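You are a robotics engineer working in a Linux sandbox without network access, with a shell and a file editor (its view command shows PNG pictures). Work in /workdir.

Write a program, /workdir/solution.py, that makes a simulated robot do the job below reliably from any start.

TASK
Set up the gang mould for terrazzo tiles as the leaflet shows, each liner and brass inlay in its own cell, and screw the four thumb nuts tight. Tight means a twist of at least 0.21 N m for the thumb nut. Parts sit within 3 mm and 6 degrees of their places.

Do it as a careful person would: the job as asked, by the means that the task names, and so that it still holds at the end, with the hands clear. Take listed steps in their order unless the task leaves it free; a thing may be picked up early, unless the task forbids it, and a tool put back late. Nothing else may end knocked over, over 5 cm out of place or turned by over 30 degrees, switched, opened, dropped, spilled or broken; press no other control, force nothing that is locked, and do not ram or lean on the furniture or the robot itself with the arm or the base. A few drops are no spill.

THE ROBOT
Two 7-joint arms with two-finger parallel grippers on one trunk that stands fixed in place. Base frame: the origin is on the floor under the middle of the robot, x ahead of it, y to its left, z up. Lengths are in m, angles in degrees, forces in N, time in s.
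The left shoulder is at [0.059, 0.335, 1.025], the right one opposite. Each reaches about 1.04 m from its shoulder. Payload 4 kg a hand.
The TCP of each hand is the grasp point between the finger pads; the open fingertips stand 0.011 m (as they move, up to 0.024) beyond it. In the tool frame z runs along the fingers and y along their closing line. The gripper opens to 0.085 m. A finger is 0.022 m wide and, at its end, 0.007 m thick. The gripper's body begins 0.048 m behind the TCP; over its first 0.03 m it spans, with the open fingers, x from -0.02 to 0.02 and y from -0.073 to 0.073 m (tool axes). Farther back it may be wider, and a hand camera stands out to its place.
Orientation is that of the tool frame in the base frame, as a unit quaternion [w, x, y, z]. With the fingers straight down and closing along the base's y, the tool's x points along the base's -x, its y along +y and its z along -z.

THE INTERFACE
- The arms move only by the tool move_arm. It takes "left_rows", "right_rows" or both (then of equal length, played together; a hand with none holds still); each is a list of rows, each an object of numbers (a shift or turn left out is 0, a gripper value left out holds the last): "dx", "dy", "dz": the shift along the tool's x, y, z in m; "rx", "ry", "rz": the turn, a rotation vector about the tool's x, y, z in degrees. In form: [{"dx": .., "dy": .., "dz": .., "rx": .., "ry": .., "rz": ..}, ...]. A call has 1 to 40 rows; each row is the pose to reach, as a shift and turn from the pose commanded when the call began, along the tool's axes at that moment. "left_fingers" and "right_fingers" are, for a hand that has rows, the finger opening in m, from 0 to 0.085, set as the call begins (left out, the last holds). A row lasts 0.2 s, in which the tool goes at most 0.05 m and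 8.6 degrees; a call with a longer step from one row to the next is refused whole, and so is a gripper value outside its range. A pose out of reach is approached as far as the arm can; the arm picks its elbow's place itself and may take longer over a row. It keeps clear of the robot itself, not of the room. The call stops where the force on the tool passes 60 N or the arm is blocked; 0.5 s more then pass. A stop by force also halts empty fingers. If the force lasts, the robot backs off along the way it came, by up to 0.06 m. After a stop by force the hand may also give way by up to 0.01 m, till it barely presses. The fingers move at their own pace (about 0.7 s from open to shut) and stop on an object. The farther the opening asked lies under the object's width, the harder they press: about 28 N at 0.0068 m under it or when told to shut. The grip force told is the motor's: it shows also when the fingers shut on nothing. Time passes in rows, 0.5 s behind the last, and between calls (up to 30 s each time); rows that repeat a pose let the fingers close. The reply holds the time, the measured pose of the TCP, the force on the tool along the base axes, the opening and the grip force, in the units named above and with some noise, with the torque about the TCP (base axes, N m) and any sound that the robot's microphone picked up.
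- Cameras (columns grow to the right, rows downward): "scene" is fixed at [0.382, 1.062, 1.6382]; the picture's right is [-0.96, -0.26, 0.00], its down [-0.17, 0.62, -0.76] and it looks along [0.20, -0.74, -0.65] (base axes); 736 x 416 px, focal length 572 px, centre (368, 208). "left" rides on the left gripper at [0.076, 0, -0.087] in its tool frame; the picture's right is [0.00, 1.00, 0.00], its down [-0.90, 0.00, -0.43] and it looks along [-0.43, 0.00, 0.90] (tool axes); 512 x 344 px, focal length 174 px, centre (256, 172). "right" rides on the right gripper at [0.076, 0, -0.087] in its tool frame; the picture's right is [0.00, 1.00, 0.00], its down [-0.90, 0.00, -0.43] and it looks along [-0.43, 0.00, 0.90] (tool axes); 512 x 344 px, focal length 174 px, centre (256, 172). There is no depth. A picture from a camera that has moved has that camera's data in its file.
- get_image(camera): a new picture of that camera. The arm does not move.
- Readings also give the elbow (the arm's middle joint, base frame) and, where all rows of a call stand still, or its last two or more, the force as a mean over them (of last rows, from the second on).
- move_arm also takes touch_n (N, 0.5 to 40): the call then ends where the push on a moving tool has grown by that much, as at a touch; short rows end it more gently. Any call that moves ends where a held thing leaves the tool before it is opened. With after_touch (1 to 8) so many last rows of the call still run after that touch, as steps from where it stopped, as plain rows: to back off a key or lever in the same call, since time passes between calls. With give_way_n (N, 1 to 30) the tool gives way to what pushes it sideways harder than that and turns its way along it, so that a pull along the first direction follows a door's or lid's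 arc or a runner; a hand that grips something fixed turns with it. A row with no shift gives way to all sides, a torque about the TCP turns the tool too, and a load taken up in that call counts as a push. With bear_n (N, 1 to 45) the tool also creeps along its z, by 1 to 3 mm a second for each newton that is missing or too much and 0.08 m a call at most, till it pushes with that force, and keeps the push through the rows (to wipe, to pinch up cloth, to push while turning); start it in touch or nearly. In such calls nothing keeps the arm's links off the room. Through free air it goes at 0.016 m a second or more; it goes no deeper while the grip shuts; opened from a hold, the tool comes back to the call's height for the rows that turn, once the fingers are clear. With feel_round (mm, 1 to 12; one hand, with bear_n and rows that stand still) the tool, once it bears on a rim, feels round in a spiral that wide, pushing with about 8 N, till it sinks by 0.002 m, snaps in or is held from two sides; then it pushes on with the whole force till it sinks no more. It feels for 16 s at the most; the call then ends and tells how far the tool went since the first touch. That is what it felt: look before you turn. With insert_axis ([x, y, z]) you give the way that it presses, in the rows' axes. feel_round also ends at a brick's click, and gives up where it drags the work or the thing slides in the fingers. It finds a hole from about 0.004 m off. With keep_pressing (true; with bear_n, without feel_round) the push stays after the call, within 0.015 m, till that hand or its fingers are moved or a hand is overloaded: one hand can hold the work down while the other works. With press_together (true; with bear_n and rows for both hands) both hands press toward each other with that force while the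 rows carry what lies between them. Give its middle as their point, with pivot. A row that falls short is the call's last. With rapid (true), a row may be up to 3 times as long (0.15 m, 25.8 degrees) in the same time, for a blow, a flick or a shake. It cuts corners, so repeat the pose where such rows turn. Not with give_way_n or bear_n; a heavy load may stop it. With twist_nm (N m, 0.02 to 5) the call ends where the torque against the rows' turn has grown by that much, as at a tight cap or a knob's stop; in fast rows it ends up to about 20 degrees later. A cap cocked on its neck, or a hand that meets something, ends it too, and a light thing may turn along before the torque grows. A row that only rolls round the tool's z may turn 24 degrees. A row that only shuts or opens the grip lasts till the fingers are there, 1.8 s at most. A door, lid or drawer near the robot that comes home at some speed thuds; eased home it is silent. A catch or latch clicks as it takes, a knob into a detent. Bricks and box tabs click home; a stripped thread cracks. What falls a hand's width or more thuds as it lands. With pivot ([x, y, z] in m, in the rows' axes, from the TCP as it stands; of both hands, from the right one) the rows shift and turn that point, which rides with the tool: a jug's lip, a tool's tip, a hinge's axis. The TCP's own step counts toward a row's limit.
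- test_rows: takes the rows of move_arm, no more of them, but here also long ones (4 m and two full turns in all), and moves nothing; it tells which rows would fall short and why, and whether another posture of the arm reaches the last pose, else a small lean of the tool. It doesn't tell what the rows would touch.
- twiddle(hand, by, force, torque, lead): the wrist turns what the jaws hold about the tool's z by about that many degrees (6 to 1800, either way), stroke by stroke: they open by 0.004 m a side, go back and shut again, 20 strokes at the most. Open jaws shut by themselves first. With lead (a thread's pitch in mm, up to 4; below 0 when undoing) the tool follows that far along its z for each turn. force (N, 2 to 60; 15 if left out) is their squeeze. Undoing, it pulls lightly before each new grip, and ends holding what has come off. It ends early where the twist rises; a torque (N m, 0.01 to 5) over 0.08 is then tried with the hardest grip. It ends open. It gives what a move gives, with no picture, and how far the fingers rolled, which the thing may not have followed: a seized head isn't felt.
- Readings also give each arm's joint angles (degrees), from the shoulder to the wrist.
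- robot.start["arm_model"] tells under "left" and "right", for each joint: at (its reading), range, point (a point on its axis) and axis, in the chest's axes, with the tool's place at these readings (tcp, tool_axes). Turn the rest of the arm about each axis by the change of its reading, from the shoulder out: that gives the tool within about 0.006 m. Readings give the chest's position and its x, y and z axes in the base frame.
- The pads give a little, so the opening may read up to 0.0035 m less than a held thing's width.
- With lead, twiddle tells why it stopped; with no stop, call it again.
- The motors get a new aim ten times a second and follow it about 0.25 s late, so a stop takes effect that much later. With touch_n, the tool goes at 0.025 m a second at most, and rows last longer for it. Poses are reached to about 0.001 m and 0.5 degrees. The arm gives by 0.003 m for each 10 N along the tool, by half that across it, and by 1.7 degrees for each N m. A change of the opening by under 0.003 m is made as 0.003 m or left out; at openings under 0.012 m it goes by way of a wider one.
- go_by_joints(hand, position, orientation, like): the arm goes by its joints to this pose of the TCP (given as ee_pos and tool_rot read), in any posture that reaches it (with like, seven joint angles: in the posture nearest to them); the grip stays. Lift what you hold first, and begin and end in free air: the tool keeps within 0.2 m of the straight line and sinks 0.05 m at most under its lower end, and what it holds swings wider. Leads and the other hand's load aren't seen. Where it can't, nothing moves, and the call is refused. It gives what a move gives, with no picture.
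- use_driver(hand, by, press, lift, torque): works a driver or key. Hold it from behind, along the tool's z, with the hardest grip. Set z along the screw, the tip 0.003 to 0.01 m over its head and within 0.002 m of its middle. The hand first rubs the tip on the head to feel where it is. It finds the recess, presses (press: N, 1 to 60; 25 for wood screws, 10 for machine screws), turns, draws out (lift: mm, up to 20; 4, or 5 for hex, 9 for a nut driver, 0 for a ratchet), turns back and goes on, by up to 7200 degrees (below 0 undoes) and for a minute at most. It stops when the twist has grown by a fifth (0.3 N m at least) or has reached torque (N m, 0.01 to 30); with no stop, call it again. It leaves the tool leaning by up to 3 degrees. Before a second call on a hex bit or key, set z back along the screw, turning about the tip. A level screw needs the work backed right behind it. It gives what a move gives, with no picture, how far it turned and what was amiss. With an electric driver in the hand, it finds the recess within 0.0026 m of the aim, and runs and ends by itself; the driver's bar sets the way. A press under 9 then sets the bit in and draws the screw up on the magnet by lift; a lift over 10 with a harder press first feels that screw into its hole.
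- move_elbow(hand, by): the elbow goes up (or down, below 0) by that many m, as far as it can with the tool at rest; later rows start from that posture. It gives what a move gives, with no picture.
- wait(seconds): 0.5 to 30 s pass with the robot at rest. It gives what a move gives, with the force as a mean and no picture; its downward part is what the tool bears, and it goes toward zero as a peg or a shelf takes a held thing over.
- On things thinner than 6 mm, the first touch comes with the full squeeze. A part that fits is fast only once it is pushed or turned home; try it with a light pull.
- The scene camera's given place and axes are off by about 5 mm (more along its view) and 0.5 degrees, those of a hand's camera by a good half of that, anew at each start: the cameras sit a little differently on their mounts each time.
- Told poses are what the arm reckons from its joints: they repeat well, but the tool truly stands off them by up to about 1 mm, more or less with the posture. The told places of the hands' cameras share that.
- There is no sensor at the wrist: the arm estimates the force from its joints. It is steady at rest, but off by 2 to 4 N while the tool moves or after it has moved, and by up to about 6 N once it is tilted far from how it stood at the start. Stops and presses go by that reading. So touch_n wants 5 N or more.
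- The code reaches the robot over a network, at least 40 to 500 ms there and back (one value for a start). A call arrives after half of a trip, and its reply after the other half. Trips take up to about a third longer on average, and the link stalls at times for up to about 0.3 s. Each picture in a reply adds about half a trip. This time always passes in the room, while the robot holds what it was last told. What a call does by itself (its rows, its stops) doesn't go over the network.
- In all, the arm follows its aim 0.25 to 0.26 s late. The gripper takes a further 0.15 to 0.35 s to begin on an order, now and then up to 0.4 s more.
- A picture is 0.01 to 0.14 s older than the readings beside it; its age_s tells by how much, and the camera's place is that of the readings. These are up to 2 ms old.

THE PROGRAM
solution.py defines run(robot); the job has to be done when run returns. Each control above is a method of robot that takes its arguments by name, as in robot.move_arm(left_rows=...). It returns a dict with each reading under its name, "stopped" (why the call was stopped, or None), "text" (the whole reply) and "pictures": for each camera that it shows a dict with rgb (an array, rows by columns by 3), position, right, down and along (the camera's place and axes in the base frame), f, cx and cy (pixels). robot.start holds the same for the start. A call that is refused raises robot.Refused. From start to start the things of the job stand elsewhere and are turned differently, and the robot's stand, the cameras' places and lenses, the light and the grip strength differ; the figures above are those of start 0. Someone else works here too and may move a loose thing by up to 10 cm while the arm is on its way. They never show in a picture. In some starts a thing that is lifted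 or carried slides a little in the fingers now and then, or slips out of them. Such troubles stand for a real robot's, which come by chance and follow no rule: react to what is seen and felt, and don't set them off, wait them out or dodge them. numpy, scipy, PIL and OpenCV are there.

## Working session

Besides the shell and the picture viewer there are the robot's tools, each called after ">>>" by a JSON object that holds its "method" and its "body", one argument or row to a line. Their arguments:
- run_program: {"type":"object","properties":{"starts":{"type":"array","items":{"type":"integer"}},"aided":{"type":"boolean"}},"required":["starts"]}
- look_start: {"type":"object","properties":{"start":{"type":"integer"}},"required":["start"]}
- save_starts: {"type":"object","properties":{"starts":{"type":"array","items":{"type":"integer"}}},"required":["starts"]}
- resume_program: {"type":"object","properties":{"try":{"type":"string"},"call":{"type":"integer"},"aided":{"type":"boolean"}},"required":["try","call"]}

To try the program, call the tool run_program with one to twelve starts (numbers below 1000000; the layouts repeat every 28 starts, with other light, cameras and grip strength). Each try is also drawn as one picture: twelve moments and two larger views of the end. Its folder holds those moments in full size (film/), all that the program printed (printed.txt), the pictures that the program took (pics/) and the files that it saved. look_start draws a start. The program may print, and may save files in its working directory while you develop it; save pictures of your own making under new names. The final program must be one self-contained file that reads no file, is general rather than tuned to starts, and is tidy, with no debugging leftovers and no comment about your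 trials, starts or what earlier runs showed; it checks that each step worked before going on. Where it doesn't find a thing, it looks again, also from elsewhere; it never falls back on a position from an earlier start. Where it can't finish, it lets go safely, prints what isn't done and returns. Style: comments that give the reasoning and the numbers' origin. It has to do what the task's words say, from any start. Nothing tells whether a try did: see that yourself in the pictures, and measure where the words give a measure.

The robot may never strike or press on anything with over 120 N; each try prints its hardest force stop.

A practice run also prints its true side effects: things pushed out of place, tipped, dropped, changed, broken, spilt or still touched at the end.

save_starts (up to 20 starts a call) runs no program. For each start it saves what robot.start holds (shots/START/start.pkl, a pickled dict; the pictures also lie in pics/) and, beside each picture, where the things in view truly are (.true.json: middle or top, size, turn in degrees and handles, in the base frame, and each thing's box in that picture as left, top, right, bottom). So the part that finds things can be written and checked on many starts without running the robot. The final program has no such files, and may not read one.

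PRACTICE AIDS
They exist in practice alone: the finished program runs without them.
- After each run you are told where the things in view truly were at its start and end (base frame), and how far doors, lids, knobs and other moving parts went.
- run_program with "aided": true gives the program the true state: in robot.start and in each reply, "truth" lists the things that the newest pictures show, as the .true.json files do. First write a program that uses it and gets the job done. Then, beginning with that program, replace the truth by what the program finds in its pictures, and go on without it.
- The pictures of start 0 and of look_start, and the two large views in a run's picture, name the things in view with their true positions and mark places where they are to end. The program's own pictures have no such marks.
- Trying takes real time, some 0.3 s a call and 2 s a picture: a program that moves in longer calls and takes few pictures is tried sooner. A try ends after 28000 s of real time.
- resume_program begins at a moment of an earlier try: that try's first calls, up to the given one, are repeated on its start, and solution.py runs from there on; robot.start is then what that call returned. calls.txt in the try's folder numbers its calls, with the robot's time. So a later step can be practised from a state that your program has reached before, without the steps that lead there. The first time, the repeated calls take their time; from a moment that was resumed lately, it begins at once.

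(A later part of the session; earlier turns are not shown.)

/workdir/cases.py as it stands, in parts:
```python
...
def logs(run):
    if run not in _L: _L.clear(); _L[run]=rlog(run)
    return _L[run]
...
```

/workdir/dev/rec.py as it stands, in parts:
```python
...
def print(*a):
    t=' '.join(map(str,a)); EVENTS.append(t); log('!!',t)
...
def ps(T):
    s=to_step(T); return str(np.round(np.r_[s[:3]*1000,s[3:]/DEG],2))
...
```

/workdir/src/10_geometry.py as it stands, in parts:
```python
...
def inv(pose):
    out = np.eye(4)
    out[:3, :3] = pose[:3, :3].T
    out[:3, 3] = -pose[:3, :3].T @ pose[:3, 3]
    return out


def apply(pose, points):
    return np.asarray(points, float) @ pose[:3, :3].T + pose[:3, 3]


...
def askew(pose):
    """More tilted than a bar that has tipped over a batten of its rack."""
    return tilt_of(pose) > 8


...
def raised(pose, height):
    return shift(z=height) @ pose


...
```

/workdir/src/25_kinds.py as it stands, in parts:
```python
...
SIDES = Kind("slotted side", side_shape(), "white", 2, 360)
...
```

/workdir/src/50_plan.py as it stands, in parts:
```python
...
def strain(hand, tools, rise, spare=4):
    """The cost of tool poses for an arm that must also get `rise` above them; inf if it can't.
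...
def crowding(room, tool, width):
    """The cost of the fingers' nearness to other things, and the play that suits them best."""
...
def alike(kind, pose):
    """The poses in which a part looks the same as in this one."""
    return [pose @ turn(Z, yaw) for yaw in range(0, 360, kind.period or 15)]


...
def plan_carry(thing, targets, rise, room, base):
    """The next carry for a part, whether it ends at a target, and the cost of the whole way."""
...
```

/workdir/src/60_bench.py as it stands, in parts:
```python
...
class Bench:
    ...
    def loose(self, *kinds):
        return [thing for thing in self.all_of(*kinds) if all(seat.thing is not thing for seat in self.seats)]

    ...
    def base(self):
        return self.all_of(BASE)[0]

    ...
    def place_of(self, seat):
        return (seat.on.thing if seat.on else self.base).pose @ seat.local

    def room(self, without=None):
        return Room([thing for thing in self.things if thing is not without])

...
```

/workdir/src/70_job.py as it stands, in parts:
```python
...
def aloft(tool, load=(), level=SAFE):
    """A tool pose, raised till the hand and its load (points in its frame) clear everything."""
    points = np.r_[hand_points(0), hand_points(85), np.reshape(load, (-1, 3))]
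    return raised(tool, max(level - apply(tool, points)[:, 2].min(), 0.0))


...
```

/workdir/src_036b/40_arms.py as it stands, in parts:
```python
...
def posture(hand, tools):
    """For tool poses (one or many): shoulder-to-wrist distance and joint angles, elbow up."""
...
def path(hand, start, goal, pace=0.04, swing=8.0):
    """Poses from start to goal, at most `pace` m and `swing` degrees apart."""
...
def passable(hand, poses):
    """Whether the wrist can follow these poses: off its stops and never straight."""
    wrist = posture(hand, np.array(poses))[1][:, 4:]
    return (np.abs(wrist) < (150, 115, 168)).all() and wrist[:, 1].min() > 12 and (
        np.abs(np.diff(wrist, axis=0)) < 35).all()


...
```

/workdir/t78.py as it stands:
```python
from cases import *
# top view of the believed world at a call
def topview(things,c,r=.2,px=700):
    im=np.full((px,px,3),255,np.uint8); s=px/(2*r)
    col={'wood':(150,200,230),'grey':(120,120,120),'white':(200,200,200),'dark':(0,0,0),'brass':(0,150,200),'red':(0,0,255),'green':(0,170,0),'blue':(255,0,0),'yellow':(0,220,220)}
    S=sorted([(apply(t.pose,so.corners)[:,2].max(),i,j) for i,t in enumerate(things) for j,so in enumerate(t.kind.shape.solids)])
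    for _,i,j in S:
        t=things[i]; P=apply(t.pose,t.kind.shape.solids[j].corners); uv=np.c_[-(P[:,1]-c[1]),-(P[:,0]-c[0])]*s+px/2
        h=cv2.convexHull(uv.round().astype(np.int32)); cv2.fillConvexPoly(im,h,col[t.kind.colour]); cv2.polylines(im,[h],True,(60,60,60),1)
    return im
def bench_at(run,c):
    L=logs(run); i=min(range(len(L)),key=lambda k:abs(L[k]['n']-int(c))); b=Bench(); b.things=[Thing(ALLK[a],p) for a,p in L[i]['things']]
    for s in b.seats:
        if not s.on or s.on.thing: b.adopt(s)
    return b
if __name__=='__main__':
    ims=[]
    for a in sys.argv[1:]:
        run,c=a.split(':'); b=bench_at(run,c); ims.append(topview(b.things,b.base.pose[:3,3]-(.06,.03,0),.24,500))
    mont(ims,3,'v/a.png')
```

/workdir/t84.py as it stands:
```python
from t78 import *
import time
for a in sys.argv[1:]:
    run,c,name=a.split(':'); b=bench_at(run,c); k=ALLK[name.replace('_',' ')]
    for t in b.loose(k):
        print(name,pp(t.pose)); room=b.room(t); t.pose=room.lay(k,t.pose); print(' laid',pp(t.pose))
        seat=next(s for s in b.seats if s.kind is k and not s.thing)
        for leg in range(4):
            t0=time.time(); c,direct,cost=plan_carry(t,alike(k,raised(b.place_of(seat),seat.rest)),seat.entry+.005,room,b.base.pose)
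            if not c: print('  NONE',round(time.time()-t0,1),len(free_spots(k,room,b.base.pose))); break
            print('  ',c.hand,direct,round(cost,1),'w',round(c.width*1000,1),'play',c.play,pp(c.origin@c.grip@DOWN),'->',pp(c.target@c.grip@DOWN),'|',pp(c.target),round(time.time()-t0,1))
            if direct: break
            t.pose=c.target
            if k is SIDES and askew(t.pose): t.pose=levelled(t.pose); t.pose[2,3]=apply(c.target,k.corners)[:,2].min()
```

```bash
cd /workdir; ls runs | tail -20; grep -n '^!!' runs/038_*/trace.txt | cut -c1-170
```

```text
035_start48
036_start100
036_start107
036_start112
036_start113
036_start114
036_start115
036_start48
036_start99
037_start112
037_start116
037_start117
037_start118
037_start119
037_start120
037_start121
037_start122
038_start130
038_start133
038_start136
runs/038_start130/trace.txt:38:!!   ex 33 hexagon inlay 0.32 [ 533. -170.  755.] tilt 18 true ('hex', [0.0, 1.0, 0.0], 19)
runs/038_start130/trace.txt:54:!! 144 s #61: TEST DROP of slotted side at 3/11
runs/038_start130/trace.txt:74:!!   ex 97 blue liner 0.21 [575. 173. 756.] tilt 0 true ('blu', [1.0, -0.0, -0.0], 0)
runs/038_start130/trace.txt:81:!!   ex 107 blue liner 0.22 [575. 173. 756.] tilt 0 true ('blu', [1.0, 0.0, -0.0], 0)
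runs/038_start130/trace.txt:87:!!   ex 116 blue liner 0.22 [575. 173. 756.] tilt 0 true ('blu', [1.0, 0.0, -0.0], 0)
runs/038_start130/trace.txt:92:!!   ex 126 blue liner 0.2 [575. 173. 756.] tilt 0 true ('blu', [1.0, -0.0, -0.0], 0)
runs/038_start130/trace.txt:100:!!   ex 135 slotted side 0.17 [665. 196. 772.] tilt 0 true ('slo', [-15.0, 1.0, -2.0], 2)
runs/038_start130/trace.txt:106:!!   ex 144 slotted side 0.59 [650. 198. 772.] tilt 0 true ('slo', [-0.0, -1.0, -2.0], 2)
runs/038_start130/trace.txt:140:!! 476 s #194: TEST DROP of slotted side at 8/11
runs/038_start130/trace.txt:160:!!   ex 228 slotted side 0.52 [665. 107. 766.] tilt 90 true ('slo', [1.0, -1.0, -0.0], 90)
runs/038_start130/trace.txt:168:!! 564 s #235: the slotted side can't be set in as it is held
runs/038_start130/trace.txt:191:!! 659 s #280: the slotted side can't be set in as it is held
runs/038_start130/trace.txt:214:!! 754 s #325: the slotted side can't be set in as it is held
runs/038_start130/trace.txt:216:!! GAVE UP slotted side, plain side
runs/038_start130/trace.txt:262:!! 911 s #385: the blue liner is not seen in the fingers
runs/038_start130/trace.txt:288:!!   ex 429 slotted side 0.53 [637. 107. 764.] tilt 90 true ('slo', [1.0, -1.0, 2.0], 91)
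runs/038_start130/trace.txt:294:!!   ex 439 blue liner 0.41 [550. 158. 756.] tilt 0 true ('blu', [1.0, -1.0, -0.0], 0)
runs/038_start130/trace.txt:302:!! 1070 s #451: TEST DROP of blue liner at 14/20
runs/038_start130/trace.txt:322:!!   ex 485 blue liner 0.44 [691. 110. 761.] tilt 168 true ('blu', [-0.0, -1.0, 2.0], 11)
runs/038_start130/trace.txt:336:!! 1198 s #511: stopped in row 9 (right hand): the force on the tool changed by as much as was asked; the commanded pose now lies on the r
runs/038_start130/trace.txt:354:!!   ex 548 blue liner 0.44 [679. 276. 773.] tilt 90 true ('blu', [1.0, -0.0, -0.0], 90)
runs/038_start130/trace.txt:385:!! 1372 s #596: TEST DROP of yellow liner at 4/5
runs/038_start130/trace.txt:405:!!   ex 628 yellow liner 0.52 [739. -25. 768.] tilt 140 true ('gre', [-2.0, 70.0, -11.0], 0)
runs/038_start130/trace.txt:410:!! 1446 s #633: the hand did not get to the yellow liner
runs/038_start130/trace.txt:429:!!   ex 667 yellow liner 0.51 [739. -25. 768.] tilt 140 true ('gre', [-2.0, 70.0, -11.0], 0)
runs/038_start130/trace.txt:434:!! 1523 s #672: the hand did not get to the yellow liner
runs/038_start130/trace.txt:453:!!   ex 707 yellow liner 0.52 [739. -25. 768.] tilt 140 true ('gre', [-2.0, 70.0, -11.0], 0)
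runs/038_start130/trace.txt:458:!! 1601 s #712: the hand did not get to the yellow liner
runs/038_start130/trace.txt:460:!! GAVE UP yellow liner
runs/038_start130/trace.txt:482:!! 1663 s #745: TEST DROP of square inlay at 10/11
runs/038_start130/trace.txt:501:!!   ex 779 yellow liner 0.52 [739. -25. 768.] tilt 141 true ('gre', [-2.0, 70.0, -11.0], 0)
runs/038_start130/trace.txt:509:!!   ex 786 square inlay 0.41 [678.  99. 760.] tilt 0 true ('squ', [1.0, -0.0, -0.0], 180)
runs/038_start130/trace.txt:560:!! 1873 s #854: TEST DROP of divider at 1/11
runs/038_start130/trace.txt:580:!!   ex 888 divider 0.3 [703. -95. 744.] tilt 90 true ('div', [-0.0, 0.0, 0.0], 90)
runs/038_start130/trace.txt:585:!!   ex 895 divider 0.17 [ 901. -142.  758.] tilt 10 true ('div', [-116.0, -53.0, 12.0], 0)
runs/038_start130/trace.txt:590:!!   ex 902 divider 0.3 [703. -95. 744.] tilt 90 true ('div', [-0.0, 0.0, 0.0], 90)
runs/038_start130/trace.txt:596:!!   ex 910 divider 0.31 [703. -95. 744.] tilt 90 true ('div', [-0.0, 0.0, 0.0], 90)
runs/038_start130/trace.txt:656:!! 2170 s #986: the divider 5 is not seen in its place
runs/038_start130/trace.txt:677:!!   ex 1020 yellow liner 0.42 [732. -23. 775.] tilt 54 true ('gre', [5.0, 69.0, -18.0], 0)
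runs/038_start130/trace.txt:685:!!   ex 1027 divider 0.1 [784.  22. 787.] tilt 123 true ('div', [-45.0, -5.0, -15.0], 0)
runs/038_start130/trace.txt:690:!!   ex 1034 divider 0.15 [ 910. -120.  760.] tilt 154 true ('div', [-172.0, 74.0, 12.0], 0)
runs/038_start130/trace.txt:695:!!   ex 1041 divider 0.04 [ 951. -100.  806.] tilt 72 true ('div', [-213.0, 54.0, -34.0], 0)
runs/038_start130/trace.txt:701:!!   ex 1048 divider 0.08 [782.  18. 795.] tilt 88 true ('div', [-43.0, -1.0, -23.0], 0)
runs/038_start130/trace.txt:722:!!   ex 1098 divider 0.13 [772.  20. 787.] tilt 15 true ('div', [-33.0, -3.0, -15.0], 0)
runs/038_start130/trace.txt:727:!!   ex 1105 divider 0.18 [ 908. -136.  760.] tilt 154 true ('div', [-170.0, 90.0, 12.0], 0)
runs/038_start130/trace.txt:732:!!   ex 1113 divider 0.11 [ 903. -116.  761.] tilt 4 true ('div', [-165.0, 70.0, 11.0], 0)
runs/038_start130/trace.txt:738:!!   ex 1120 divider 0.17 [789.  10. 798.] tilt 143 true ('div', [-50.0, 7.0, -26.0], 0)
runs/038_start130/trace.txt:758:!!   ex 1154 divider 0.17 [ 902. -134.  761.] tilt 9 true ('div', [-164.0, 88.0, 11.0], 0)
runs/038_start130/trace.txt:763:!!   ex 1161 divider 0.03 [ 938. -102.  844.] tilt 148 true ('div', [-200.0, 56.0, -72.0], 0)
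runs/038_start130/trace.txt:769:!!   ex 1168 divider 0.05 [959.  16. 788.] tilt 67 true ('div', [-220.0, 1.0, -16.0], 0)
runs/038_start130/trace.txt:775:!!   ex 1175 divider 0.18 [789.   8. 798.] tilt 143 true ('div', [-50.0, 9.0, -26.0], 0)
runs/038_start130/trace.txt:777:!! 2698 s #1175: no way was found to bring the divider 5
runs/038_start130/trace.txt:797:!!   ex 1209 divider 0.08 [780.  29. 781.] tilt 78 true ('div', [-41.0, -12.0, -9.0], 0)
runs/038_start130/trace.txt:802:!!   ex 1216 divider 0.17 [ 908. -132.  760.] tilt 157 true ('div', [-170.0, 86.0, 12.0], 0)
runs/038_start130/trace.txt:807:!!   ex 1223 divider 0.19 [ 908. -128.  760.] tilt 155 true ('div', [-170.0, 82.0, 12.0], 0)
runs/038_start130/trace.txt:813:!!   ex 1230 divider 0.06 [773.   3. 797.] tilt 136 true ('div', [-34.0, 14.0, -25.0], 0)
runs/038_start130/trace.txt:834:!!   ex 1280 divider 0.11 [781.  19. 790.] tilt 58 true ('div', [-42.0, -2.0, -18.0], 0)
runs/038_start130/trace.txt:839:!!   ex 1288 divider 0.15 [ 902. -138.  761.] tilt 7 true ('div', [-164.0, 92.0, 11.0], 0)
runs/038_start130/trace.txt:844:!!   ex 1295 divider 0.19 [ 909. -128.  760.] tilt 155 true ('div', [-171.0, 82.0, 12.0], 0)
runs/038_start130/trace.txt:850:!!   ex 1302 divider 0.08 [779.  25. 782.] tilt 80 true ('div', [-40.0, -8.0, -10.0], 0)
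runs/038_start130/trace.txt:870:!!   ex 1336 divider 0.2 [ 911. -118.  760.] tilt 157 true ('div', [-173.0, 72.0, 12.0], 0)
runs/038_start130/trace.txt:876:!!   ex 1345 divider 0.3 [738. -45. 772.] tilt 0 true ('div', [-0.0, -1.0, 1.0], 0)
runs/038_start130/trace.txt:882:!!   ex 1354 divider 0.04 [944. -96. 814.] tilt 20 true ('div', [-206.0, 50.0, -42.0], 0)
runs/038_start130/trace.txt:888:!!   ex 1361 divider 0.17 [789.   8. 798.] tilt 143 true ('div', [-50.0, 9.0, -26.0], 0)
runs/038_start130/trace.txt:910:!! 3358 s #1392: the divider 5 does not go in
runs/038_start130/trace.txt:934:!!   ex 1436 yellow liner 0.39 [729. -25. 759.] tilt 0 true ('gre', [7.0, 72.0, -2.0], 0)
runs/038_start130/trace.txt:956:!! 3589 s #1467: the divider 5 does not go in
runs/038_start130/trace.txt:958:!! GAVE UP divider 5
runs/038_start130/trace.txt:962:!! 3609 s #1477: no way was found to bring the strap, pin side
runs/038_start130/trace.txt:980:!!   ex 1510 strap 0.42 [685. 380. 761.] tilt 0 true ('cla', [-0.0, -1.0, 0.0], 0)
runs/038_start130/trace.txt:986:!!   ex 1520 strap 0.47 [684. 436. 761.] tilt 0 true ('cla', [1.0, -0.0, 0.0], 0)
runs/038_start130/trace.txt:988:!! 3712 s #1520: no way was found to bring the strap, pin side
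runs/038_start130/trace.txt:1006:!!   ex 1555 strap 0.43 [685. 379. 761.] tilt 0 true ('cla', [0.0, -0.0, 0.0], 0)
runs/038_start130/trace.txt:1012:!!   ex 1563 strap 0.45 [685. 436. 761.] tilt 0 true ('cla', [0.0, -0.0, 0.0], 0)
runs/038_start130/trace.txt:1014:!! 3822 s #1563: no way was found to bring the strap, pin side
runs/038_start130/trace.txt:1032:!!   ex 1597 strap 0.42 [685. 379. 761.] tilt 0 true ('cla', [0.0, -0.0, 0.0], 0)
runs/038_start130/trace.txt:1038:!!   ex 1607 strap 0.47 [684. 436. 761.] tilt 0 true ('cla', [1.0, 0.0, 0.0], 0)
runs/038_start130/trace.txt:1040:!! 3940 s #1607: no way was found to bring the strap, pin side
runs/038_start130/trace.txt:1042:!! GAVE UP strap, pin side
runs/038_start130/trace.txt:1047:!!   ex 1616 strap 0.42 [685. 379. 761.] tilt 0 true ('cla', [0.0, -0.0, 0.0], 0)
runs/038_start130/trace.txt:1053:!!   ex 1624 strap 0.47 [684. 436. 761.] tilt 0 true ('cla', [1.0, -0.0, 0.0], 0)
runs/038_start130/trace.txt:1087:!! 4121 s #1675: TEST DROP of thumb nut at 4/10
runs/038_start130/trace.txt:1106:!!   ex 1707 thumb nut 0.42 [ 716. -151.  756.] tilt 180 true None
runs/038_start130/trace.txt:1138:!! 4284 s #1756: TEST DROP of thumb nut at 3/13
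runs/038_start130/trace.txt:1158:!!   ex 1790 thumb nut 0.37 [655. -99. 751.] tilt 162 true None
runs/038_start130/trace.txt:1178:!! 4419 s #1818: the thumb nut can't be set in as it is held
runs/038_start133/trace.txt:38:!!   ex 35 square inlay 0.43 [ 529. -338.  754.] tilt 14 true ('squ', [-0.0, 0.0, 1.0], 15)
runs/038_start133/trace.txt:93:!! 256 s #114: TEST DROP of green liner at 12/19
runs/038_start133/trace.txt:113:!!   ex 150 green liner 0.39 [737.   1. 756.] tilt 0 true ('gre', [-1.0, -1.0, 1.0], 0)
runs/038_start133/trace.txt:115:!! 320 s #150: no way was found to bring the green liner
runs/038_start133/trace.txt:134:!!   ex 185 green liner 0.39 [738.   1. 756.] tilt 0 true ('gre', [-2.0, -1.0, 1.0], 0)
runs/038_start133/trace.txt:136:!! 387 s #185: no way was found to bring the green liner
runs/038_start133/trace.txt:155:!!   ex 220 green liner 0.39 [737.   1. 757.] tilt 0 true ('gre', [-1.0, -1.0, 0.0], 0)
runs/038_start133/trace.txt:157:!! 451 s #220: no way was found to bring the green liner
runs/038_start133/trace.txt:159:!! GAVE UP green liner
runs/038_start133/trace.txt:181:!! 520 s #249: TEST DROP of blue liner at 3/5
runs/038_start133/trace.txt:200:!!   ex 283 green liner 0.4 [737.   1. 757.] tilt 0 true ('gre', [-1.0, -1.0, 0.0], 0)
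runs/038_start133/trace.txt:208:!!   ex 290 blue liner 0.42 [690. 108. 787.] tilt 0 true ('blu', [0.0, -1.0, -1.0], 0)
runs/038_start133/trace.txt:225:!! 634 s #307: no way was found to bring the yellow liner
runs/038_start133/trace.txt:244:!!   ex 341 yellow liner 0.46 [591.  84. 757.] tilt 0 true ('blu', [141.0, -2.0, 1.0], 0)
runs/038_start133/trace.txt:246:!! 696 s #341: no way was found to bring the yellow liner
runs/038_start133/trace.txt:265:!!   ex 377 yellow liner 0.45 [590.  85. 757.] tilt 0 true ('blu', [142.0, -3.0, 1.0], 0)
runs/038_start133/trace.txt:267:!! 772 s #377: no way was found to bring the yellow liner
runs/038_start133/trace.txt:286:!!   ex 411 yellow liner 0.46 [590.  84. 757.] tilt 0 true ('blu', [142.0, -2.0, 1.0], 0)
runs/038_start133/trace.txt:288:!! 848 s #411: no way was found to bring the yellow liner
runs/038_start133/trace.txt:290:!! GAVE UP yellow liner
runs/038_start133/trace.txt:312:!! 930 s #445: TEST DROP of square inlay at 4/15
runs/038_start133/trace.txt:332:!!   ex 479 yellow liner 0.46 [591.  84. 757.] tilt 0 true ('blu', [141.0, -2.0, 1.0], 0)
runs/038_start133/trace.txt:339:!!   ex 488 divider 0.26 [ 588. -195.  770.] tilt 10 true ('div', [-0.0, -0.0, 0.0], 11)
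runs/038_start133/trace.txt:344:!!   ex 498 divider 0.29 [ 588. -195.  770.] tilt 11 true ('div', [0.0, -0.0, 0.0], 11)
runs/038_start133/trace.txt:349:!!   ex 507 divider 0.04 [ 491. -101.  775.] tilt 30 true ('div', [97.0, -94.0, -5.0], 11)
runs/038_start133/trace.txt:356:!!   ex 517 square inlay 0.38 [ 557. -149.  764.] tilt 90 true ('squ', [-0.0, -0.0, 0.0], 90)
runs/038_start133/trace.txt:431:!! 1352 s #620: TEST DROP of divider at 4/12
runs/038_start133/trace.txt:451:!!   ex 652 divider 0.37 [ 751. -121.  753.] tilt 90 true ('div', [-0.0, 0.0, 1.0], 92)
runs/038_start133/trace.txt:484:!! 1590 s #703: the divider 4 does not go in
runs/038_start133/trace.txt:521:!! 1784 s #770: the divider 4 does not go in
runs/038_start133/trace.txt:560:!! 1979 s #841: the divider 4 does not go in
runs/038_start133/trace.txt:562:!! GAVE UP divider 4
runs/038_start133/trace.txt:574:!! 2016 s #864: TEST DROP of divider at 3/5
runs/038_start133/trace.txt:594:!!   ex 896 divider 0.43 [ 694. -120.  754.] tilt 103 true ('div', [-0.0, -0.0, -0.0], 103)
runs/038_start133/trace.txt:667:!! 2306 s #999: TEST DROP of thumb nut at 2/9
runs/038_start133/trace.txt:687:!!   ex 1030 thumb nut 0.53 [575. -63. 756.] tilt 0 true None
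runs/038_start133/trace.txt:706:!! 2429 s #1063: TEST DROP of thumb nut at 9/10
runs/038_start133/trace.txt:725:!!   ex 1095 thumb nut 0.11 [488. -33. 753.] tilt 92 true None
runs/038_start133/trace.txt:730:!!   ex 1105 thumb nut 0.09 [ 488. -126.  753.] tilt 79 true None
runs/038_start133/trace.txt:735:!!   ex 1114 thumb nut 0.08 [ 709. -292.  770.] tilt 165 true None
runs/038_start133/trace.txt:741:!!   ex 1122 thumb nut 0.5 [684. -36. 801.] tilt 0 true None
runs/038_start133/trace.txt:750:!! 2608 s #1135: TEST DROP of thumb nut at 6/16
runs/038_start133/trace.txt:769:!!   ex 1169 thumb nut 0.44 [ 767. -212.  760.] tilt 33 true None
runs/038_start133/trace.txt:788:!! 2735 s #1198: TEST DROP of thumb nut at 4/11
runs/038_start133/trace.txt:809:!!   ex 1233 thumb nut 0.19 [796. 162. 760.] tilt 107 true None
runs/038_start133/trace.txt:816:!!   ex 1240 thumb nut 0.11 [ 732. -103.  750.] tilt 30 true None
runs/038_start133/trace.txt:821:!!   ex 1249 thumb nut 0.09 [489. -34. 753.] tilt 92 true None
runs/038_start133/trace.txt:827:!!   ex 1257 thumb nut 0.09 [ 730. -100.  747.] tilt 0 true None
runs/038_start133/trace.txt:833:!!   ex 1266 thumb nut 0.15 [794. 157. 765.] tilt 85 true None
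runs/038_start133/trace.txt:840:!!   ex 1275 divider 0.32 [ 758. -123.  749.] tilt 83 true ('div', [0.0, -0.0, 1.0], 81)
runs/038_start133/trace.txt:847:!!   ex 1284 thumb nut 0.08 [489. -29. 753.] tilt 91 true None
runs/038_start133/trace.txt:852:!!   ex 1294 thumb nut 0.1 [ 488. -128.  754.] tilt 78 true None
runs/038_start133/trace.txt:857:!!   ex 1303 thumb nut 0.07 [ 709. -292.  773.] tilt 180 true None
runs/038_start133/trace.txt:863:!!   ex 1314 thumb nut 0.17 [794. 160. 764.] tilt 86 true None
runs/038_start133/trace.txt:884:!!   ex 1363 thumb nut 0.18 [801. 163. 757.] tilt 77 true None
runs/038_start133/trace.txt:890:!!   ex 1372 thumb nut 0.08 [ 709. -291.  771.] tilt 167 true None
< truncated lines 163-196 >
...xt:619:!!   ex 915 divider 0.46 [711. 121. 777.] tilt 87 true ('div', [-2.0, 0.0, 1.0], 88)
runs/038_start136/trace.txt:625:!!   ex 923 strap 0.41 [730. 369. 761.] tilt 0 true ('cla', [-1.0, 0.0, 0.0], 0)
runs/038_start136/trace.txt:661:!! 2184 s #971: the strap, plain side does not go in
runs/038_start136/trace.txt:708:!! 2379 s #1049: TEST DROP of thumb nut at 10/12
runs/038_start136/trace.txt:729:!!   ex 1083 divider 0.1 [732. 119. 777.] tilt 78 true ('div', [-24.0, 2.0, 6.0], 90)
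runs/038_start136/trace.txt:734:!!   ex 1090 divider 0.04 [493. -28. 773.] tilt 26 true ('div', [215.0, 149.0, 10.0], 90)
runs/038_start136/trace.txt:739:!!   ex 1100 divider 0.11 [ 491. -116.  761.] tilt 4 true ('div', [238.0, 209.0, 11.0], 0)
runs/038_start136/trace.txt:746:!!   ex 1109 thumb nut 0.14 [734. 140. 782.] tilt 73 true None
runs/038_start136/trace.txt:752:!!   ex 1116 thumb nut 0.19 [723. 142. 750.] tilt 19 true None
runs/038_start136/trace.txt:757:!!   ex 1127 thumb nut 0.09 [ 494. -217.  754.] tilt 79 true None
runs/038_start136/trace.txt:763:!!   ex 1136 thumb nut 0.17 [728. 210. 783.] tilt 77 true None
runs/038_start136/trace.txt:784:!!   ex 1186 divider 0.15 [732. 119. 776.] tilt 76 true ('div', [-24.0, 2.0, 7.0], 90)
runs/038_start136/trace.txt:789:!!   ex 1197 divider 0.06 [959. -10. 770.] tilt 0 true ('div', [-230.0, 103.0, 3.0], 0)
runs/038_start136/trace.txt:794:!!   ex 1206 divider 0.05 [984.  66. 779.] tilt 84 true ('div', [-255.0, 27.0, -7.0], 0)
runs/038_start136/trace.txt:801:!!   ex 1213 thumb nut 0.14 [715. 145. 750.] tilt 19 true None
runs/038_start136/trace.txt:807:!!   ex 1221 thumb nut 0.26 [732. 138. 747.] tilt 0 true None
runs/038_start136/trace.txt:813:!!   ex 1229 thumb nut 0.15 [744. 139. 750.] tilt 19 true None
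runs/038_start136/trace.txt:819:!!   ex 1239 thumb nut 0.12 [700. 186. 774.] tilt 74 true None
runs/038_start136/trace.txt:840:!!   ex 1277 divider 0.19 [709. 121. 785.] tilt 90 true ('div', [-1.0, 0.0, -2.0], 90)
runs/038_start136/trace.txt:845:!!   ex 1286 divider 0.04 [991.   0. 839.] tilt 29 true ('div', [-262.0, 93.0, -67.0], 0)
runs/038_start136/trace.txt:850:!!   ex 1295 divider 0.05 [961. 130. 800.] tilt 148 true ('div', [-231.0, 21.0, -28.0], 0)
runs/038_start136/trace.txt:857:!!   ex 1302 thumb nut 0.19 [736. 140. 782.] tilt 110 true None
runs/038_start136/trace.txt:863:!!   ex 1310 thumb nut 0.13 [757. 163. 788.] tilt 122 true None
runs/038_start136/trace.txt:869:!!   ex 1318 thumb nut 0.24 [731. 208. 747.] tilt 0 true None
runs/038_start136/trace.txt:875:!!   ex 1328 thumb nut 0.14 [723. 213. 785.] tilt 90 true None
runs/038_start136/trace.txt:894:!! 3347 s #1362: TEST DROP of thumb nut at 12/15
runs/038_start136/trace.txt:914:!!   ex 1399 divider 0.14 [729. 123. 783.] tilt 88 true ('div', [-21.0, -2.0, -0.0], 90)
runs/038_start136/trace.txt:919:!!   ex 1408 divider 0.04 [494. -35. 778.] tilt 33 true ('div', [214.0, 156.0, 5.0], 90)
runs/038_start136/trace.txt:924:!!   ex 1418 divider 0.06 [ 492. -109.  769.] tilt 15 true ('div', [237.0, 203.0, 3.0], 0)
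runs/038_start136/trace.txt:931:!!   ex 1425 thumb nut 0.16 [702. 142. 751.] tilt 31 true None
runs/038_start136/trace.txt:937:!!   ex 1432 thumb nut 0.2 [724. 144. 751.] tilt 42 true None
runs/038_start136/trace.txt:942:!!   ex 1443 thumb nut 0.09 [ 494. -220.  753.] tilt 79 true None
runs/038_start136/trace.txt:948:!!   ex 1452 thumb nut 0.08 [652.  97. 774.] tilt 80 true None
runs/038_start136/trace.txt:969:!!   ex 1502 divider 0.1 [732. 119. 779.] tilt 79 true ('div', [-24.0, 2.0, 4.0], 90)
runs/038_start136/trace.txt:974:!!   ex 1513 divider 0.05 [995.  -8. 833.] tilt 34 true ('div', [-266.0, 102.0, -61.0], 0)
runs/038_start136/trace.txt:979:!!   ex 1522 divider 0.06 [961. 144. 791.] tilt 165 true ('div', [-231.0, 7.0, -19.0], 0)
runs/038_start136/trace.txt:986:!!   ex 1529 thumb nut 0.12 [727. 141. 777.] tilt 109 true None
runs/038_start136/trace.txt:992:!!   ex 1537 thumb nut 0.17 [730. 141. 777.] tilt 108 true None
runs/038_start136/trace.txt:998:!!   ex 1548 thumb nut 0.48 [682. -19. 747.] tilt 180 true None
runs/038_start136/trace.txt:1005:!!   ex 1557 thumb nut 0.19 [651.  89. 762.] tilt 81 true None
runs/038_start136/trace.txt:1026:!!   ex 1591 divider 0.15 [732. 119. 776.] tilt 78 true ('div', [-24.0, 2.0, 7.0], 90)
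runs/038_start136/trace.txt:1031:!!   ex 1600 divider 0.04 [999.  49. 827.] tilt 125 true ('div', [-270.0, 45.0, -55.0], 0)
runs/038_start136/trace.txt:1036:!!   ex 1609 divider 0.04 [958. 110. 803.] tilt 54 true ('div', [-229.0, -16.0, -31.0], 0)
runs/038_start136/trace.txt:1043:!!   ex 1616 thumb nut 0.2 [702. 138. 750.] tilt 20 true None
runs/038_start136/trace.txt:1049:!!   ex 1624 thumb nut 0.11 [757. 168. 788.] tilt 124 true None
runs/038_start136/trace.txt:1055:!!   ex 1634 thumb nut 0.12 [659. 202. 786.] tilt 96 true None
runs/038_start136/trace.txt:1061:!!   ex 1643 thumb nut 0.09 [709.  88. 758.] tilt 0 true None
runs/038_start136/trace.txt:1107:!! 4406 s #1730: TEST DROP of thumb nut at 3/22
runs/038_start136/trace.txt:1127:!!   ex 1765 divider 0.09 [732. 119. 779.] tilt 78 true ('div', [-24.0, 2.0, 4.0], 90)
runs/038_start136/trace.txt:1132:!!   ex 1774 divider 0.09 [487. -36. 761.] tilt 13 true ('div', [221.0, 157.0, 22.0], 90)
runs/038_start136/trace.txt:1137:!!   ex 1784 divider 0.1 [ 491. -106.  761.] tilt 4 true ('div', [239.0, 200.0, 11.0], 0)
runs/038_start136/trace.txt:1144:!!   ex 1793 thumb nut 0.19 [734. 141. 777.] tilt 111 true None
runs/038_start136/trace.txt:1150:!!   ex 1800 thumb nut 0.3 [719. 164. 747.] tilt 0 true None
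runs/038_start136/trace.txt:1155:!!   ex 1811 thumb nut 0.06 [ 495. -227.  754.] tilt 80 true None
runs/038_start136/trace.txt:1161:!!   ex 1820 thumb nut 0.07 [682.  21. 752.] tilt 48 true None
runs/038_start136/trace.txt:1182:!!   ex 1870 divider 0.14 [730. 123. 783.] tilt 88 true ('div', [-22.0, -2.0, 0.0], 90)
runs/038_start136/trace.txt:1187:!!   ex 1881 divider 0.04 [990.  22. 839.] tilt 149 true ('div', [-260.0, 72.0, -67.0], 0)
runs/038_start136/trace.txt:1192:!!   ex 1890 divider 0.05 [973. 140. 778.] tilt 93 true ('div', [-242.0, 12.0, -6.0], 0)
runs/038_start136/trace.txt:1199:!!   ex 1897 thumb nut 0.19 [734. 142. 777.] tilt 113 true None
runs/038_start136/trace.txt:1205:!!   ex 1905 thumb nut 0.28 [724. 138. 747.] tilt 0 true None
runs/038_start136/trace.txt:1210:!!   ex 1916 thumb nut 0.47 [631. -23. 747.] tilt 180 true None
runs/038_start136/trace.txt:1217:!!   ex 1927 thumb nut 0.15 [679.  55. 750.] tilt 20 true None
runs/038_start136/trace.txt:1238:!!   ex 1961 divider 0.17 [732. 123. 784.] tilt 90 true ('div', [-24.0, -2.0, -1.0], 90)
runs/038_start136/trace.txt:1243:!!   ex 1970 divider 0.13 [966.  -3. 761.] tilt 180 true ('div', [-236.0, 97.0, 11.0], 0)
runs/038_start136/trace.txt:1248:!!   ex 1979 divider 0.04 [957. 131. 784.] tilt 73 true ('div', [-226.0, 21.0, -12.0], 0)
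runs/038_start136/trace.txt:1255:!!   ex 1986 thumb nut 0.16 [734. 141. 777.] tilt 111 true None
runs/038_start136/trace.txt:1261:!!   ex 1994 thumb nut 0.21 [749. 162. 747.] tilt 0 true None
runs/038_start136/trace.txt:1267:!!   ex 2002 thumb nut 0.15 [726. 199. 784.] tilt 84 true None
runs/038_start136/trace.txt:1273:!!   ex 2010 thumb nut 0.06 [668.  43. 751.] tilt 35 true None
runs/038_start136/trace.txt:1287:!! 5349 s #2035: the thumb nut is not where it was
runs/038_start136/trace.txt:1307:!!   ex 2068 divider 0.15 [733. 119. 777.] tilt 76 true ('div', [-3.0, -25.0, -5.0], 0)
runs/038_start136/trace.txt:1312:!!   ex 2077 divider 0.05 [494. -35. 777.] tilt 30 true ('div', [214.0, 156.0, 6.0], 90)
runs/038_start136/trace.txt:1317:!!   ex 2087 divider 0.06 [ 487. -116.  769.] tilt 133 true ('div', [243.0, 210.0, 3.0], 0)
runs/038_start136/trace.txt:1324:!!   ex 2096 thumb nut 0.12 [713. 133. 776.] tilt 69 true None
runs/038_start136/trace.txt:1330:!!   ex 2103 thumb nut 0.3 [726. 163. 747.] tilt 0 true None
runs/038_start136/trace.txt:1335:!!   ex 2114 thumb nut 0.06 [ 494. -231.  754.] tilt 79 true None
runs/038_start136/trace.txt:1341:!!   ex 2123 thumb nut 0.13 [677.  57. 750.] tilt 28 true None
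runs/038_start136/trace.txt:1362:!!   ex 2173 divider 0.1 [732. 119. 779.] tilt 77 true ('div', [-24.0, 2.0, 4.0], 90)
runs/038_start136/trace.txt:1367:!!   ex 2184 divider 0.04 [1001.   40.  812.] tilt 34 true ('div', [-271.0, 54.0, -40.0], 0)
runs/038_start136/trace.txt:1372:!!   ex 2193 divider 0.05 [958. 136. 782.] tilt 83 true ('div', [-227.0, 16.0, -10.0], 0)
runs/038_start136/trace.txt:1379:!!   ex 2200 thumb nut 0.21 [708. 129. 750.] tilt 19 true None
runs/038_start136/trace.txt:1385:!!   ex 2208 thumb nut 0.21 [732. 158. 751.] tilt 31 true None
runs/038_start136/trace.txt:1391:!!   ex 2216 thumb nut 0.17 [734. 139. 775.] tilt 61 true None
runs/038_start136/trace.txt:1397:!!   ex 2223 thumb nut 0.11 [684.  35. 751.] tilt 41 true None
runs/038_start136/trace.txt:1418:!!   ex 2261 divider 0.15 [731. 123. 783.] tilt 88 true ('div', [-23.0, -2.0, -0.0], 90)
runs/038_start136/trace.txt:1423:!!   ex 2270 divider 0.04 [1002.   16.  827.] tilt 61 true ('div', [-272.0, 78.0, -55.0], 0)
runs/038_start136/trace.txt:1428:!!   ex 2279 divider 0.04 [987.  71. 780.] tilt 118 true ('div', [-257.0, 23.0, -8.0], 0)
runs/038_start136/trace.txt:1435:!!   ex 2286 thumb nut 0.11 [719. 139. 751.] tilt 44 true None
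runs/038_start136/trace.txt:1441:!!   ex 2294 thumb nut 0.15 [748. 159. 747.] tilt 0 true None
runs/038_start136/trace.txt:1447:!!   ex 2302 thumb nut 0.15 [719. 200. 782.] tilt 86 true None
runs/038_start136/trace.txt:1453:!!   ex 2310 thumb nut 0.12 [674.  62. 751.] tilt 43 true None
runs/038_start136/trace.txt:1475:!! 6280 s #2347: no way was found to bring the thumb nut 4
runs/038_start136/trace.txt:1495:!!   ex 2381 thumb nut 0.09 [804. 222. 762.] tilt 74 true None
runs/038_start136/trace.txt:1502:!!   ex 2388 thumb nut 0.11 [701. 119. 785.] tilt 76 true None
runs/038_start136/trace.txt:1508:!!   ex 2397 thumb nut 0.23 [728. 143. 747.] tilt 0 true None
runs/038_start136/trace.txt:1513:!!   ex 2404 thumb nut 0.07 [ 494. -227.  754.] tilt 80 true None
runs/038_start136/trace.txt:1519:!!   ex 2415 thumb nut 0.11 [808. 210. 758.] tilt 73 true None
runs/038_start136/trace.txt:1526:!!   ex 2422 divider 0.15 [725. 122. 785.] tilt 90 true ('div', [-17.0, -1.0, -2.0], 90)
runs/038_start136/trace.txt:1531:!!   ex 2431 divider 0.04 [494. -33. 780.] tilt 39 true ('div', [214.0, 154.0, 3.0], 90)
runs/038_start136/trace.txt:1536:!!   ex 2441 divider 0.11 [ 491. -115.  761.] tilt 4 true ('div', [239.0, 209.0, 11.0], 0)
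runs/038_start136/trace.txt:1543:!!   ex 2450 thumb nut 0.19 [733. 152. 750.] tilt 18 true None
runs/038_start136/trace.txt:1549:!!   ex 2457 thumb nut 0.3 [724. 142. 750.] tilt 19 true None
runs/038_start136/trace.txt:1554:!!   ex 2468 thumb nut 0.07 [ 494. -227.  754.] tilt 79 true None
runs/038_start136/trace.txt:1560:!!   ex 2477 thumb nut 0.11 [805. 224. 762.] tilt 74 true None
runs/038_start136/trace.txt:1581:!!   ex 2525 divider 0.11 [730. 123. 775.] tilt 96 true ('div', [-22.0, -2.0, 8.0], 90)
runs/038_start136/trace.txt:1586:!!   ex 2536 divider 0.16 [959.  14. 761.] tilt 13 true ('div', [-229.0, 80.0, 11.0], 0)
runs/038_start136/trace.txt:1591:!!   ex 2545 divider 0.04 [982.  65. 782.] tilt 82 true ('div', [-252.0, 29.0, -10.0], 0)
runs/038_start136/trace.txt:1598:!!   ex 2552 thumb nut 0.12 [704. 128. 747.] tilt 0 true None
runs/038_start136/trace.txt:1604:!!   ex 2560 thumb nut 0.19 [724. 143. 751.] tilt 30 true None
runs/038_start136/trace.txt:1610:!!   ex 2568 thumb nut 0.15 [766. 105. 751.] tilt 42 true None
runs/038_start136/trace.txt:1616:!!   ex 2576 thumb nut 0.12 [797. 238. 752.] tilt 46 true None
runs/038_start136/trace.txt:1637:!!   ex 2612 divider 0.1 [734. 118. 776.] tilt 73 true ('div', [-4.0, -24.0, -4.0], 0)
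runs/038_start136/trace.txt:1642:!!   ex 2621 divider 0.16 [959.  11. 761.] tilt 14 true ('div', [-229.0, 83.0, 11.0], 0)
runs/038_start136/trace.txt:1647:!!   ex 2630 divider 0.06 [978. 130. 771.] tilt 158 true ('div', [-247.0, 22.0, 1.0], 0)
runs/038_start136/trace.txt:1654:!!   ex 2637 thumb nut 0.12 [715. 103. 779.] tilt 88 true None
runs/038_start136/trace.txt:1660:!!   ex 2644 thumb nut 0.12 [758. 164. 788.] tilt 123 true None
runs/038_start136/trace.txt:1665:!!   ex 2652 thumb nut 0.04 [979. 192. 751.] tilt 42 true None
runs/038_start136/trace.txt:1671:!!   ex 2659 thumb nut 0.13 [797. 249. 751.] tilt 34 true None
runs/038_start136/trace.txt:1673:!! 7263 s #2659: no way was found to bring the thumb nut 4
runs/038_start136/trace.txt:1692:!!   ex 2693 thumb nut 0.1 [ 952. -238.  754.] tilt 94 true None
runs/038_start136/trace.txt:1698:!!   ex 2700 thumb nut 0.12 [ 951. -239.  754.] tilt 97 true None
runs/038_start136/trace.txt:1703:!!   ex 2707 thumb nut 0.05 [ 941. -287.  785.] tilt 99 true None
runs/038_start136/trace.txt:1708:!!   ex 2714 thumb nut 0.04 [ 943. -279.  803.] tilt 107 true None
runs/038_start136/trace.txt:1715:!!   ex 2721 divider 0.16 [733. 123. 784.] tilt 88 true ('div', [-25.0, -2.0, -1.0], 90)
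runs/038_start136/trace.txt:1720:!!   ex 2732 divider 0.03 [488. -27. 779.] tilt 50 true ('div', [220.0, 148.0, 4.0], 90)
runs/038_start136/trace.txt:1725:!!   ex 2741 divider 0.11 [ 491. -106.  761.] tilt 4 true ('div', [239.0, 200.0, 11.0], 0)
runs/038_start136/trace.txt:1731:!!   ex 2749 thumb nut 0.12 [ 950. -240.  754.] tilt 96 true None
runs/038_start136/trace.txt:1736:!!   ex 2756 thumb nut 0.05 [ 941. -287.  786.] tilt 98 true None
runs/038_start136/trace.txt:1741:!!   ex 2763 thumb nut 0.06 [ 918. -284.  752.] tilt 47 true None
runs/038_start136/trace.txt:1762:!!   ex 2816 divider 0.1 [734. 118. 775.] tilt 76 true ('div', [-4.0, -24.0, -3.0], 0)
runs/038_start136/trace.txt:1767:!!   ex 2827 divider 0.05 [1012.    3.  822.] tilt 61 true ('div', [-282.0, 91.0, -50.0], 0)
runs/038_start136/trace.txt:1772:!!   ex 2836 divider 0.05 [981.  68. 787.] tilt 122 true ('div', [-251.0, 26.0, -15.0], 0)
runs/038_start136/trace.txt:1778:!!   ex 2845 thumb nut 0.11 [ 950. -240.  754.] tilt 97 true None
runs/038_start136/trace.txt:1783:!!   ex 2852 thumb nut 0.05 [ 939. -284.  789.] tilt 103 true None
runs/038_start136/trace.txt:1788:!!   ex 2859 thumb nut 0.06 [ 918. -284.  751.] tilt 44 true None
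runs/038_start136/trace.txt:1809:!!   ex 2896 divider 0.13 [732. 123. 784.] tilt 90 true ('div', [-24.0, -2.0, -1.0], 90)
runs/038_start136/trace.txt:1814:!!   ex 2905 divider 0.17 [960.   9. 761.] tilt 14 true ('div', [-230.0, 85.0, 11.0], 0)
runs/038_start136/trace.txt:1819:!!   ex 2914 divider 0.03 [975.  73. 798.] tilt 70 true ('div', [-245.0, 21.0, -26.0], 0)
runs/038_start136/trace.txt:1825:!!   ex 2923 thumb nut 0.1 [ 951. -239.  754.] tilt 96 true None
runs/038_start136/trace.txt:1830:!!   ex 2930 thumb nut 0.05 [ 939. -283.  751.] tilt 39 true None
runs/038_start136/trace.txt:1835:!!   ex 2937 thumb nut 0.05 [ 917. -283.  749.] tilt 19 true None
runs/038_start136/trace.txt:1838:!! GAVE UP thumb nut 4
```

```bash
cd /workdir; cp -r src src_038; sed -n 158,170p runs/038_start130/trace.txt | cut -c1-200; sed -n 1168,1179p runs/038_start130/trace.txt | cut -c1-200; cat cases.py; python3 t84.py 038_start130:230:slotted_side
```

```text
  mould 0.52 0.52 5860 [ 0.59 -0.09 -0.13 -0.01  0.01  0.08]
  examined slotted side 0.52 0.19 0.03 [678.0 111.5 766.5] yaw -69.9 tilt 90.0
!!   ex 228 slotted side 0.52 [665. 107. 766.] tilt 90 true ('slo', [1.0, -1.0, -0.0], 90)
  found slotted side [678.0 111.5 766.1] yaw -69.9 tilt 90.0
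  plan slotted side, plain side left False 11.6 0.0 28.0 6.0 90.0 33.0
  [look l 230 ]
  confirm slotted side 0.69 [ 0.16  0.   -0.08  0.   -0.01 -0.  ]
gripped 28.0 l [661.1 118.6 793.6] e [0.3 0.3 0.1] [-0.09  0.02 -0.04] F [-1.9 -0.3 -0.7] Tq [0.29, -0.15, 0.15] w 28.1 42.9 t 562.2  
  [look l 234 ]
  held 0.58 0.55 0.68 0.57 [ 1.24  0.03 -0.48 -0.02  0.18  0.14]
!! 564 s #235: the slotted side can't be set in as it is held
  [look l 241 ]
  held 0.72 0.72 0.52 0.58 [-0.03 -0.02 -0.01 -0.01 -0.06 -0.03]
set down 2.1 r [570.3 -30.7 776.6] e [ 0.5 -0.   0. ] [0.2  0.01 0.39] F [ 3.6 -0.9  2. ] Tq [0.27, 0.24, 0.19] w 30.0 42.4 t 4389.4  10 (right hand): the force on the tool changed by as mu 
  plan thumb nut 4 right False 15.97 40.0 30.0 6.0 90.0 0.0
  [look r 1811 ]
  confirm thumb nut 0.46 [-0.63 -2.35 -3.16 -9.16  2.46 -0.  ]
  plan thumb nut 4 right False 15.97 40.0 30.0 6.0 90.0 0.0
  [look r 1813 ]
  confirm thumb nut 0.46 [-0.01 -0.03  0.14 -0.59  0.16 -0.  ]
gripped 30.0 r [553.4  -2.8 773.4] e [-0.1  0.2  0.1] [ 0.01  0.02 -0.18] F [ 0.4  3.8 -1.8] Tq [-0.44, -0.1, -0.37] w 30.7 43.1 t 4416.7  
  [look r 1817 ]
  held 0.34 0.42 0.36 0.38 [  1.28  -0.46   1.39 -25.03  -0.39   0.16]
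!! 4419 s #1818: the thumb nut can't be set in as it is held
  [look r 1824 ]
from off import *
_L={}
def logs(run):
    if run not in _L: _L.clear(); _L[run]=rlog(run)
    return _L[run]
def views_of(ls):
    lenses={}; V=[]
    for l in ls:
        v=logview(l,lenses.get(l['cam'])); lenses[l['cam']]=v.lens; v.n=l['n']; V.append(v)
    return V
def survey_after(run,n,count=12):
    L=logs(run); S=[i for i,l in enumerate(L) if abs(l['aim'][2,3]-.873)<1.5e-3 and not l.get('held') and l['n']>n][:count]
    return views_of([L[i] for i in S]),[Thing(ALLK[a],p) for a,p in L[min(S[-1]+1,len(L)-1)]['things']]
CASES=[("030_start7","hexagon inlay",748,(706,-2,756),(685,-184),(720,80)),("030_start7","strap",1424,(694,185,787),(676,485),(675,160)),("030_start7","divider",1064,(687,217,783),(585,-95),(720,280)),("030_start7","divider",1178,(645,-20,753),(685,-95),(720,160)),
 ("030_start8","round inlay",385,(724,-214,760),(756,-397),(735,-170)),("030_start8","square inlay",630,(694,-219,766),(593,-374),(735,-110)),("030_start8","divider",1257,(739,-250,771),(785,-295),(730,-140)),("030_start8","divider",1482,(799,-253,757),(735,-295),(730,-24)),
 ("029_start3","red liner",100,(718,-5,774),(560,-130),(727,0))]
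slotted_side [678.01 111.46 766.10] yaw -69.89 tilt 90.00
 laid [678.01 111.46 766.10] yaw -69.89 tilt 90.00
   left False 11.6 w 28.0 play 0.006 [660.59 118.33 793.54] yaw -69.89 tilt 10.00 -> [690.14 296.26 791.91] yaw 178.47 tilt 57.56 | [676.68 310.77 765.22] yaw -176.09 tilt 33.00 4.3
   left True 0.4 w 30.2 play 0.006 [676.68 310.77 785.73] yaw -176.09 tilt 0.00 -> [683.06 70.65 779.73] yaw -86.09 tilt 0.00 | [683.06 70.65 751.00] yaw -86.09 tilt 0.00 0.0
```

```bash
cd /workdir; cat > t91.py <<'E'
from t78 import *
b=bench_at('038_start130',230); t=[t for t in b.loose(SIDES) if askew(t.pose)][0]; room=b.room(t)
seat=next(s for s in b.seats if s.kind is SIDES and not s.thing)
c,direct,cost=plan_carry(t,alike(SIDES,b.place_of(seat)),seat.entry+.005,room,b.base.pose)
L=logs('038_start130'); l=[l for l in L if l['n']==241][0]; grip=l['held'][1]
print(ps(inv(c.grip)@grip))
for g in (c.grip,grip):
    tool=c.target@g
    print(strain('left',tool[None],.025,0),strain('left',tool[None],.03,4),posture('left',tool),crowding(room,tool,c.width))
    st=aloft(c.origin@g,apply(inv(g),SIDES.corners))
    for s in (st,raised(c.origin@g,.05)):
        P=path('left',s,raised(tool,.05)); w=posture('left',np.array(P))[1][:,4:]
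        print(passable('left',P),len(P),np.abs(w).max(0),w[:,1].min(),np.abs(np.diff(w,axis=0)).max(0))
E
python3 t91.py
```

```text
[ 1.52 -0.05 -0.08 -0.04 -0.28  0.13]
[0.] [0.] (np.float64(0.6654197591396456), array([ 26.21371386,  74.29197468,   0.        ,  50.87119203,  53.61207099,  84.67279056, -45.19445407])) (np.float64(0.1938422338257711), 0.006)
False 16 [ 53.39564716 115.38273328 125.22768866] 86.82726352556904 [5.49824732 8.39178664 8.68194559]
True 16 [ 53.39564716 114.96506586 125.39697593] 85.48486808832462 [5.50112926 8.30068615 8.70648569]
[0.] [0.] (np.float64(0.6680747421253181), array([ 26.11210706,  74.63115699,   0.        ,  49.87551608,  53.39334735,  85.16088165, -44.46165256])) (np.float64(0.16187304164521743), 0.006)
False 16 [ 53.20325938 115.45244176 124.95158366] 86.49337557550236 [5.43153028 8.82898438 8.67866313]
False 16 [ 53.20325938 115.03419025 125.115849  ] 84.89780906805048 [5.43490443 8.7308523  8.70368138]
```

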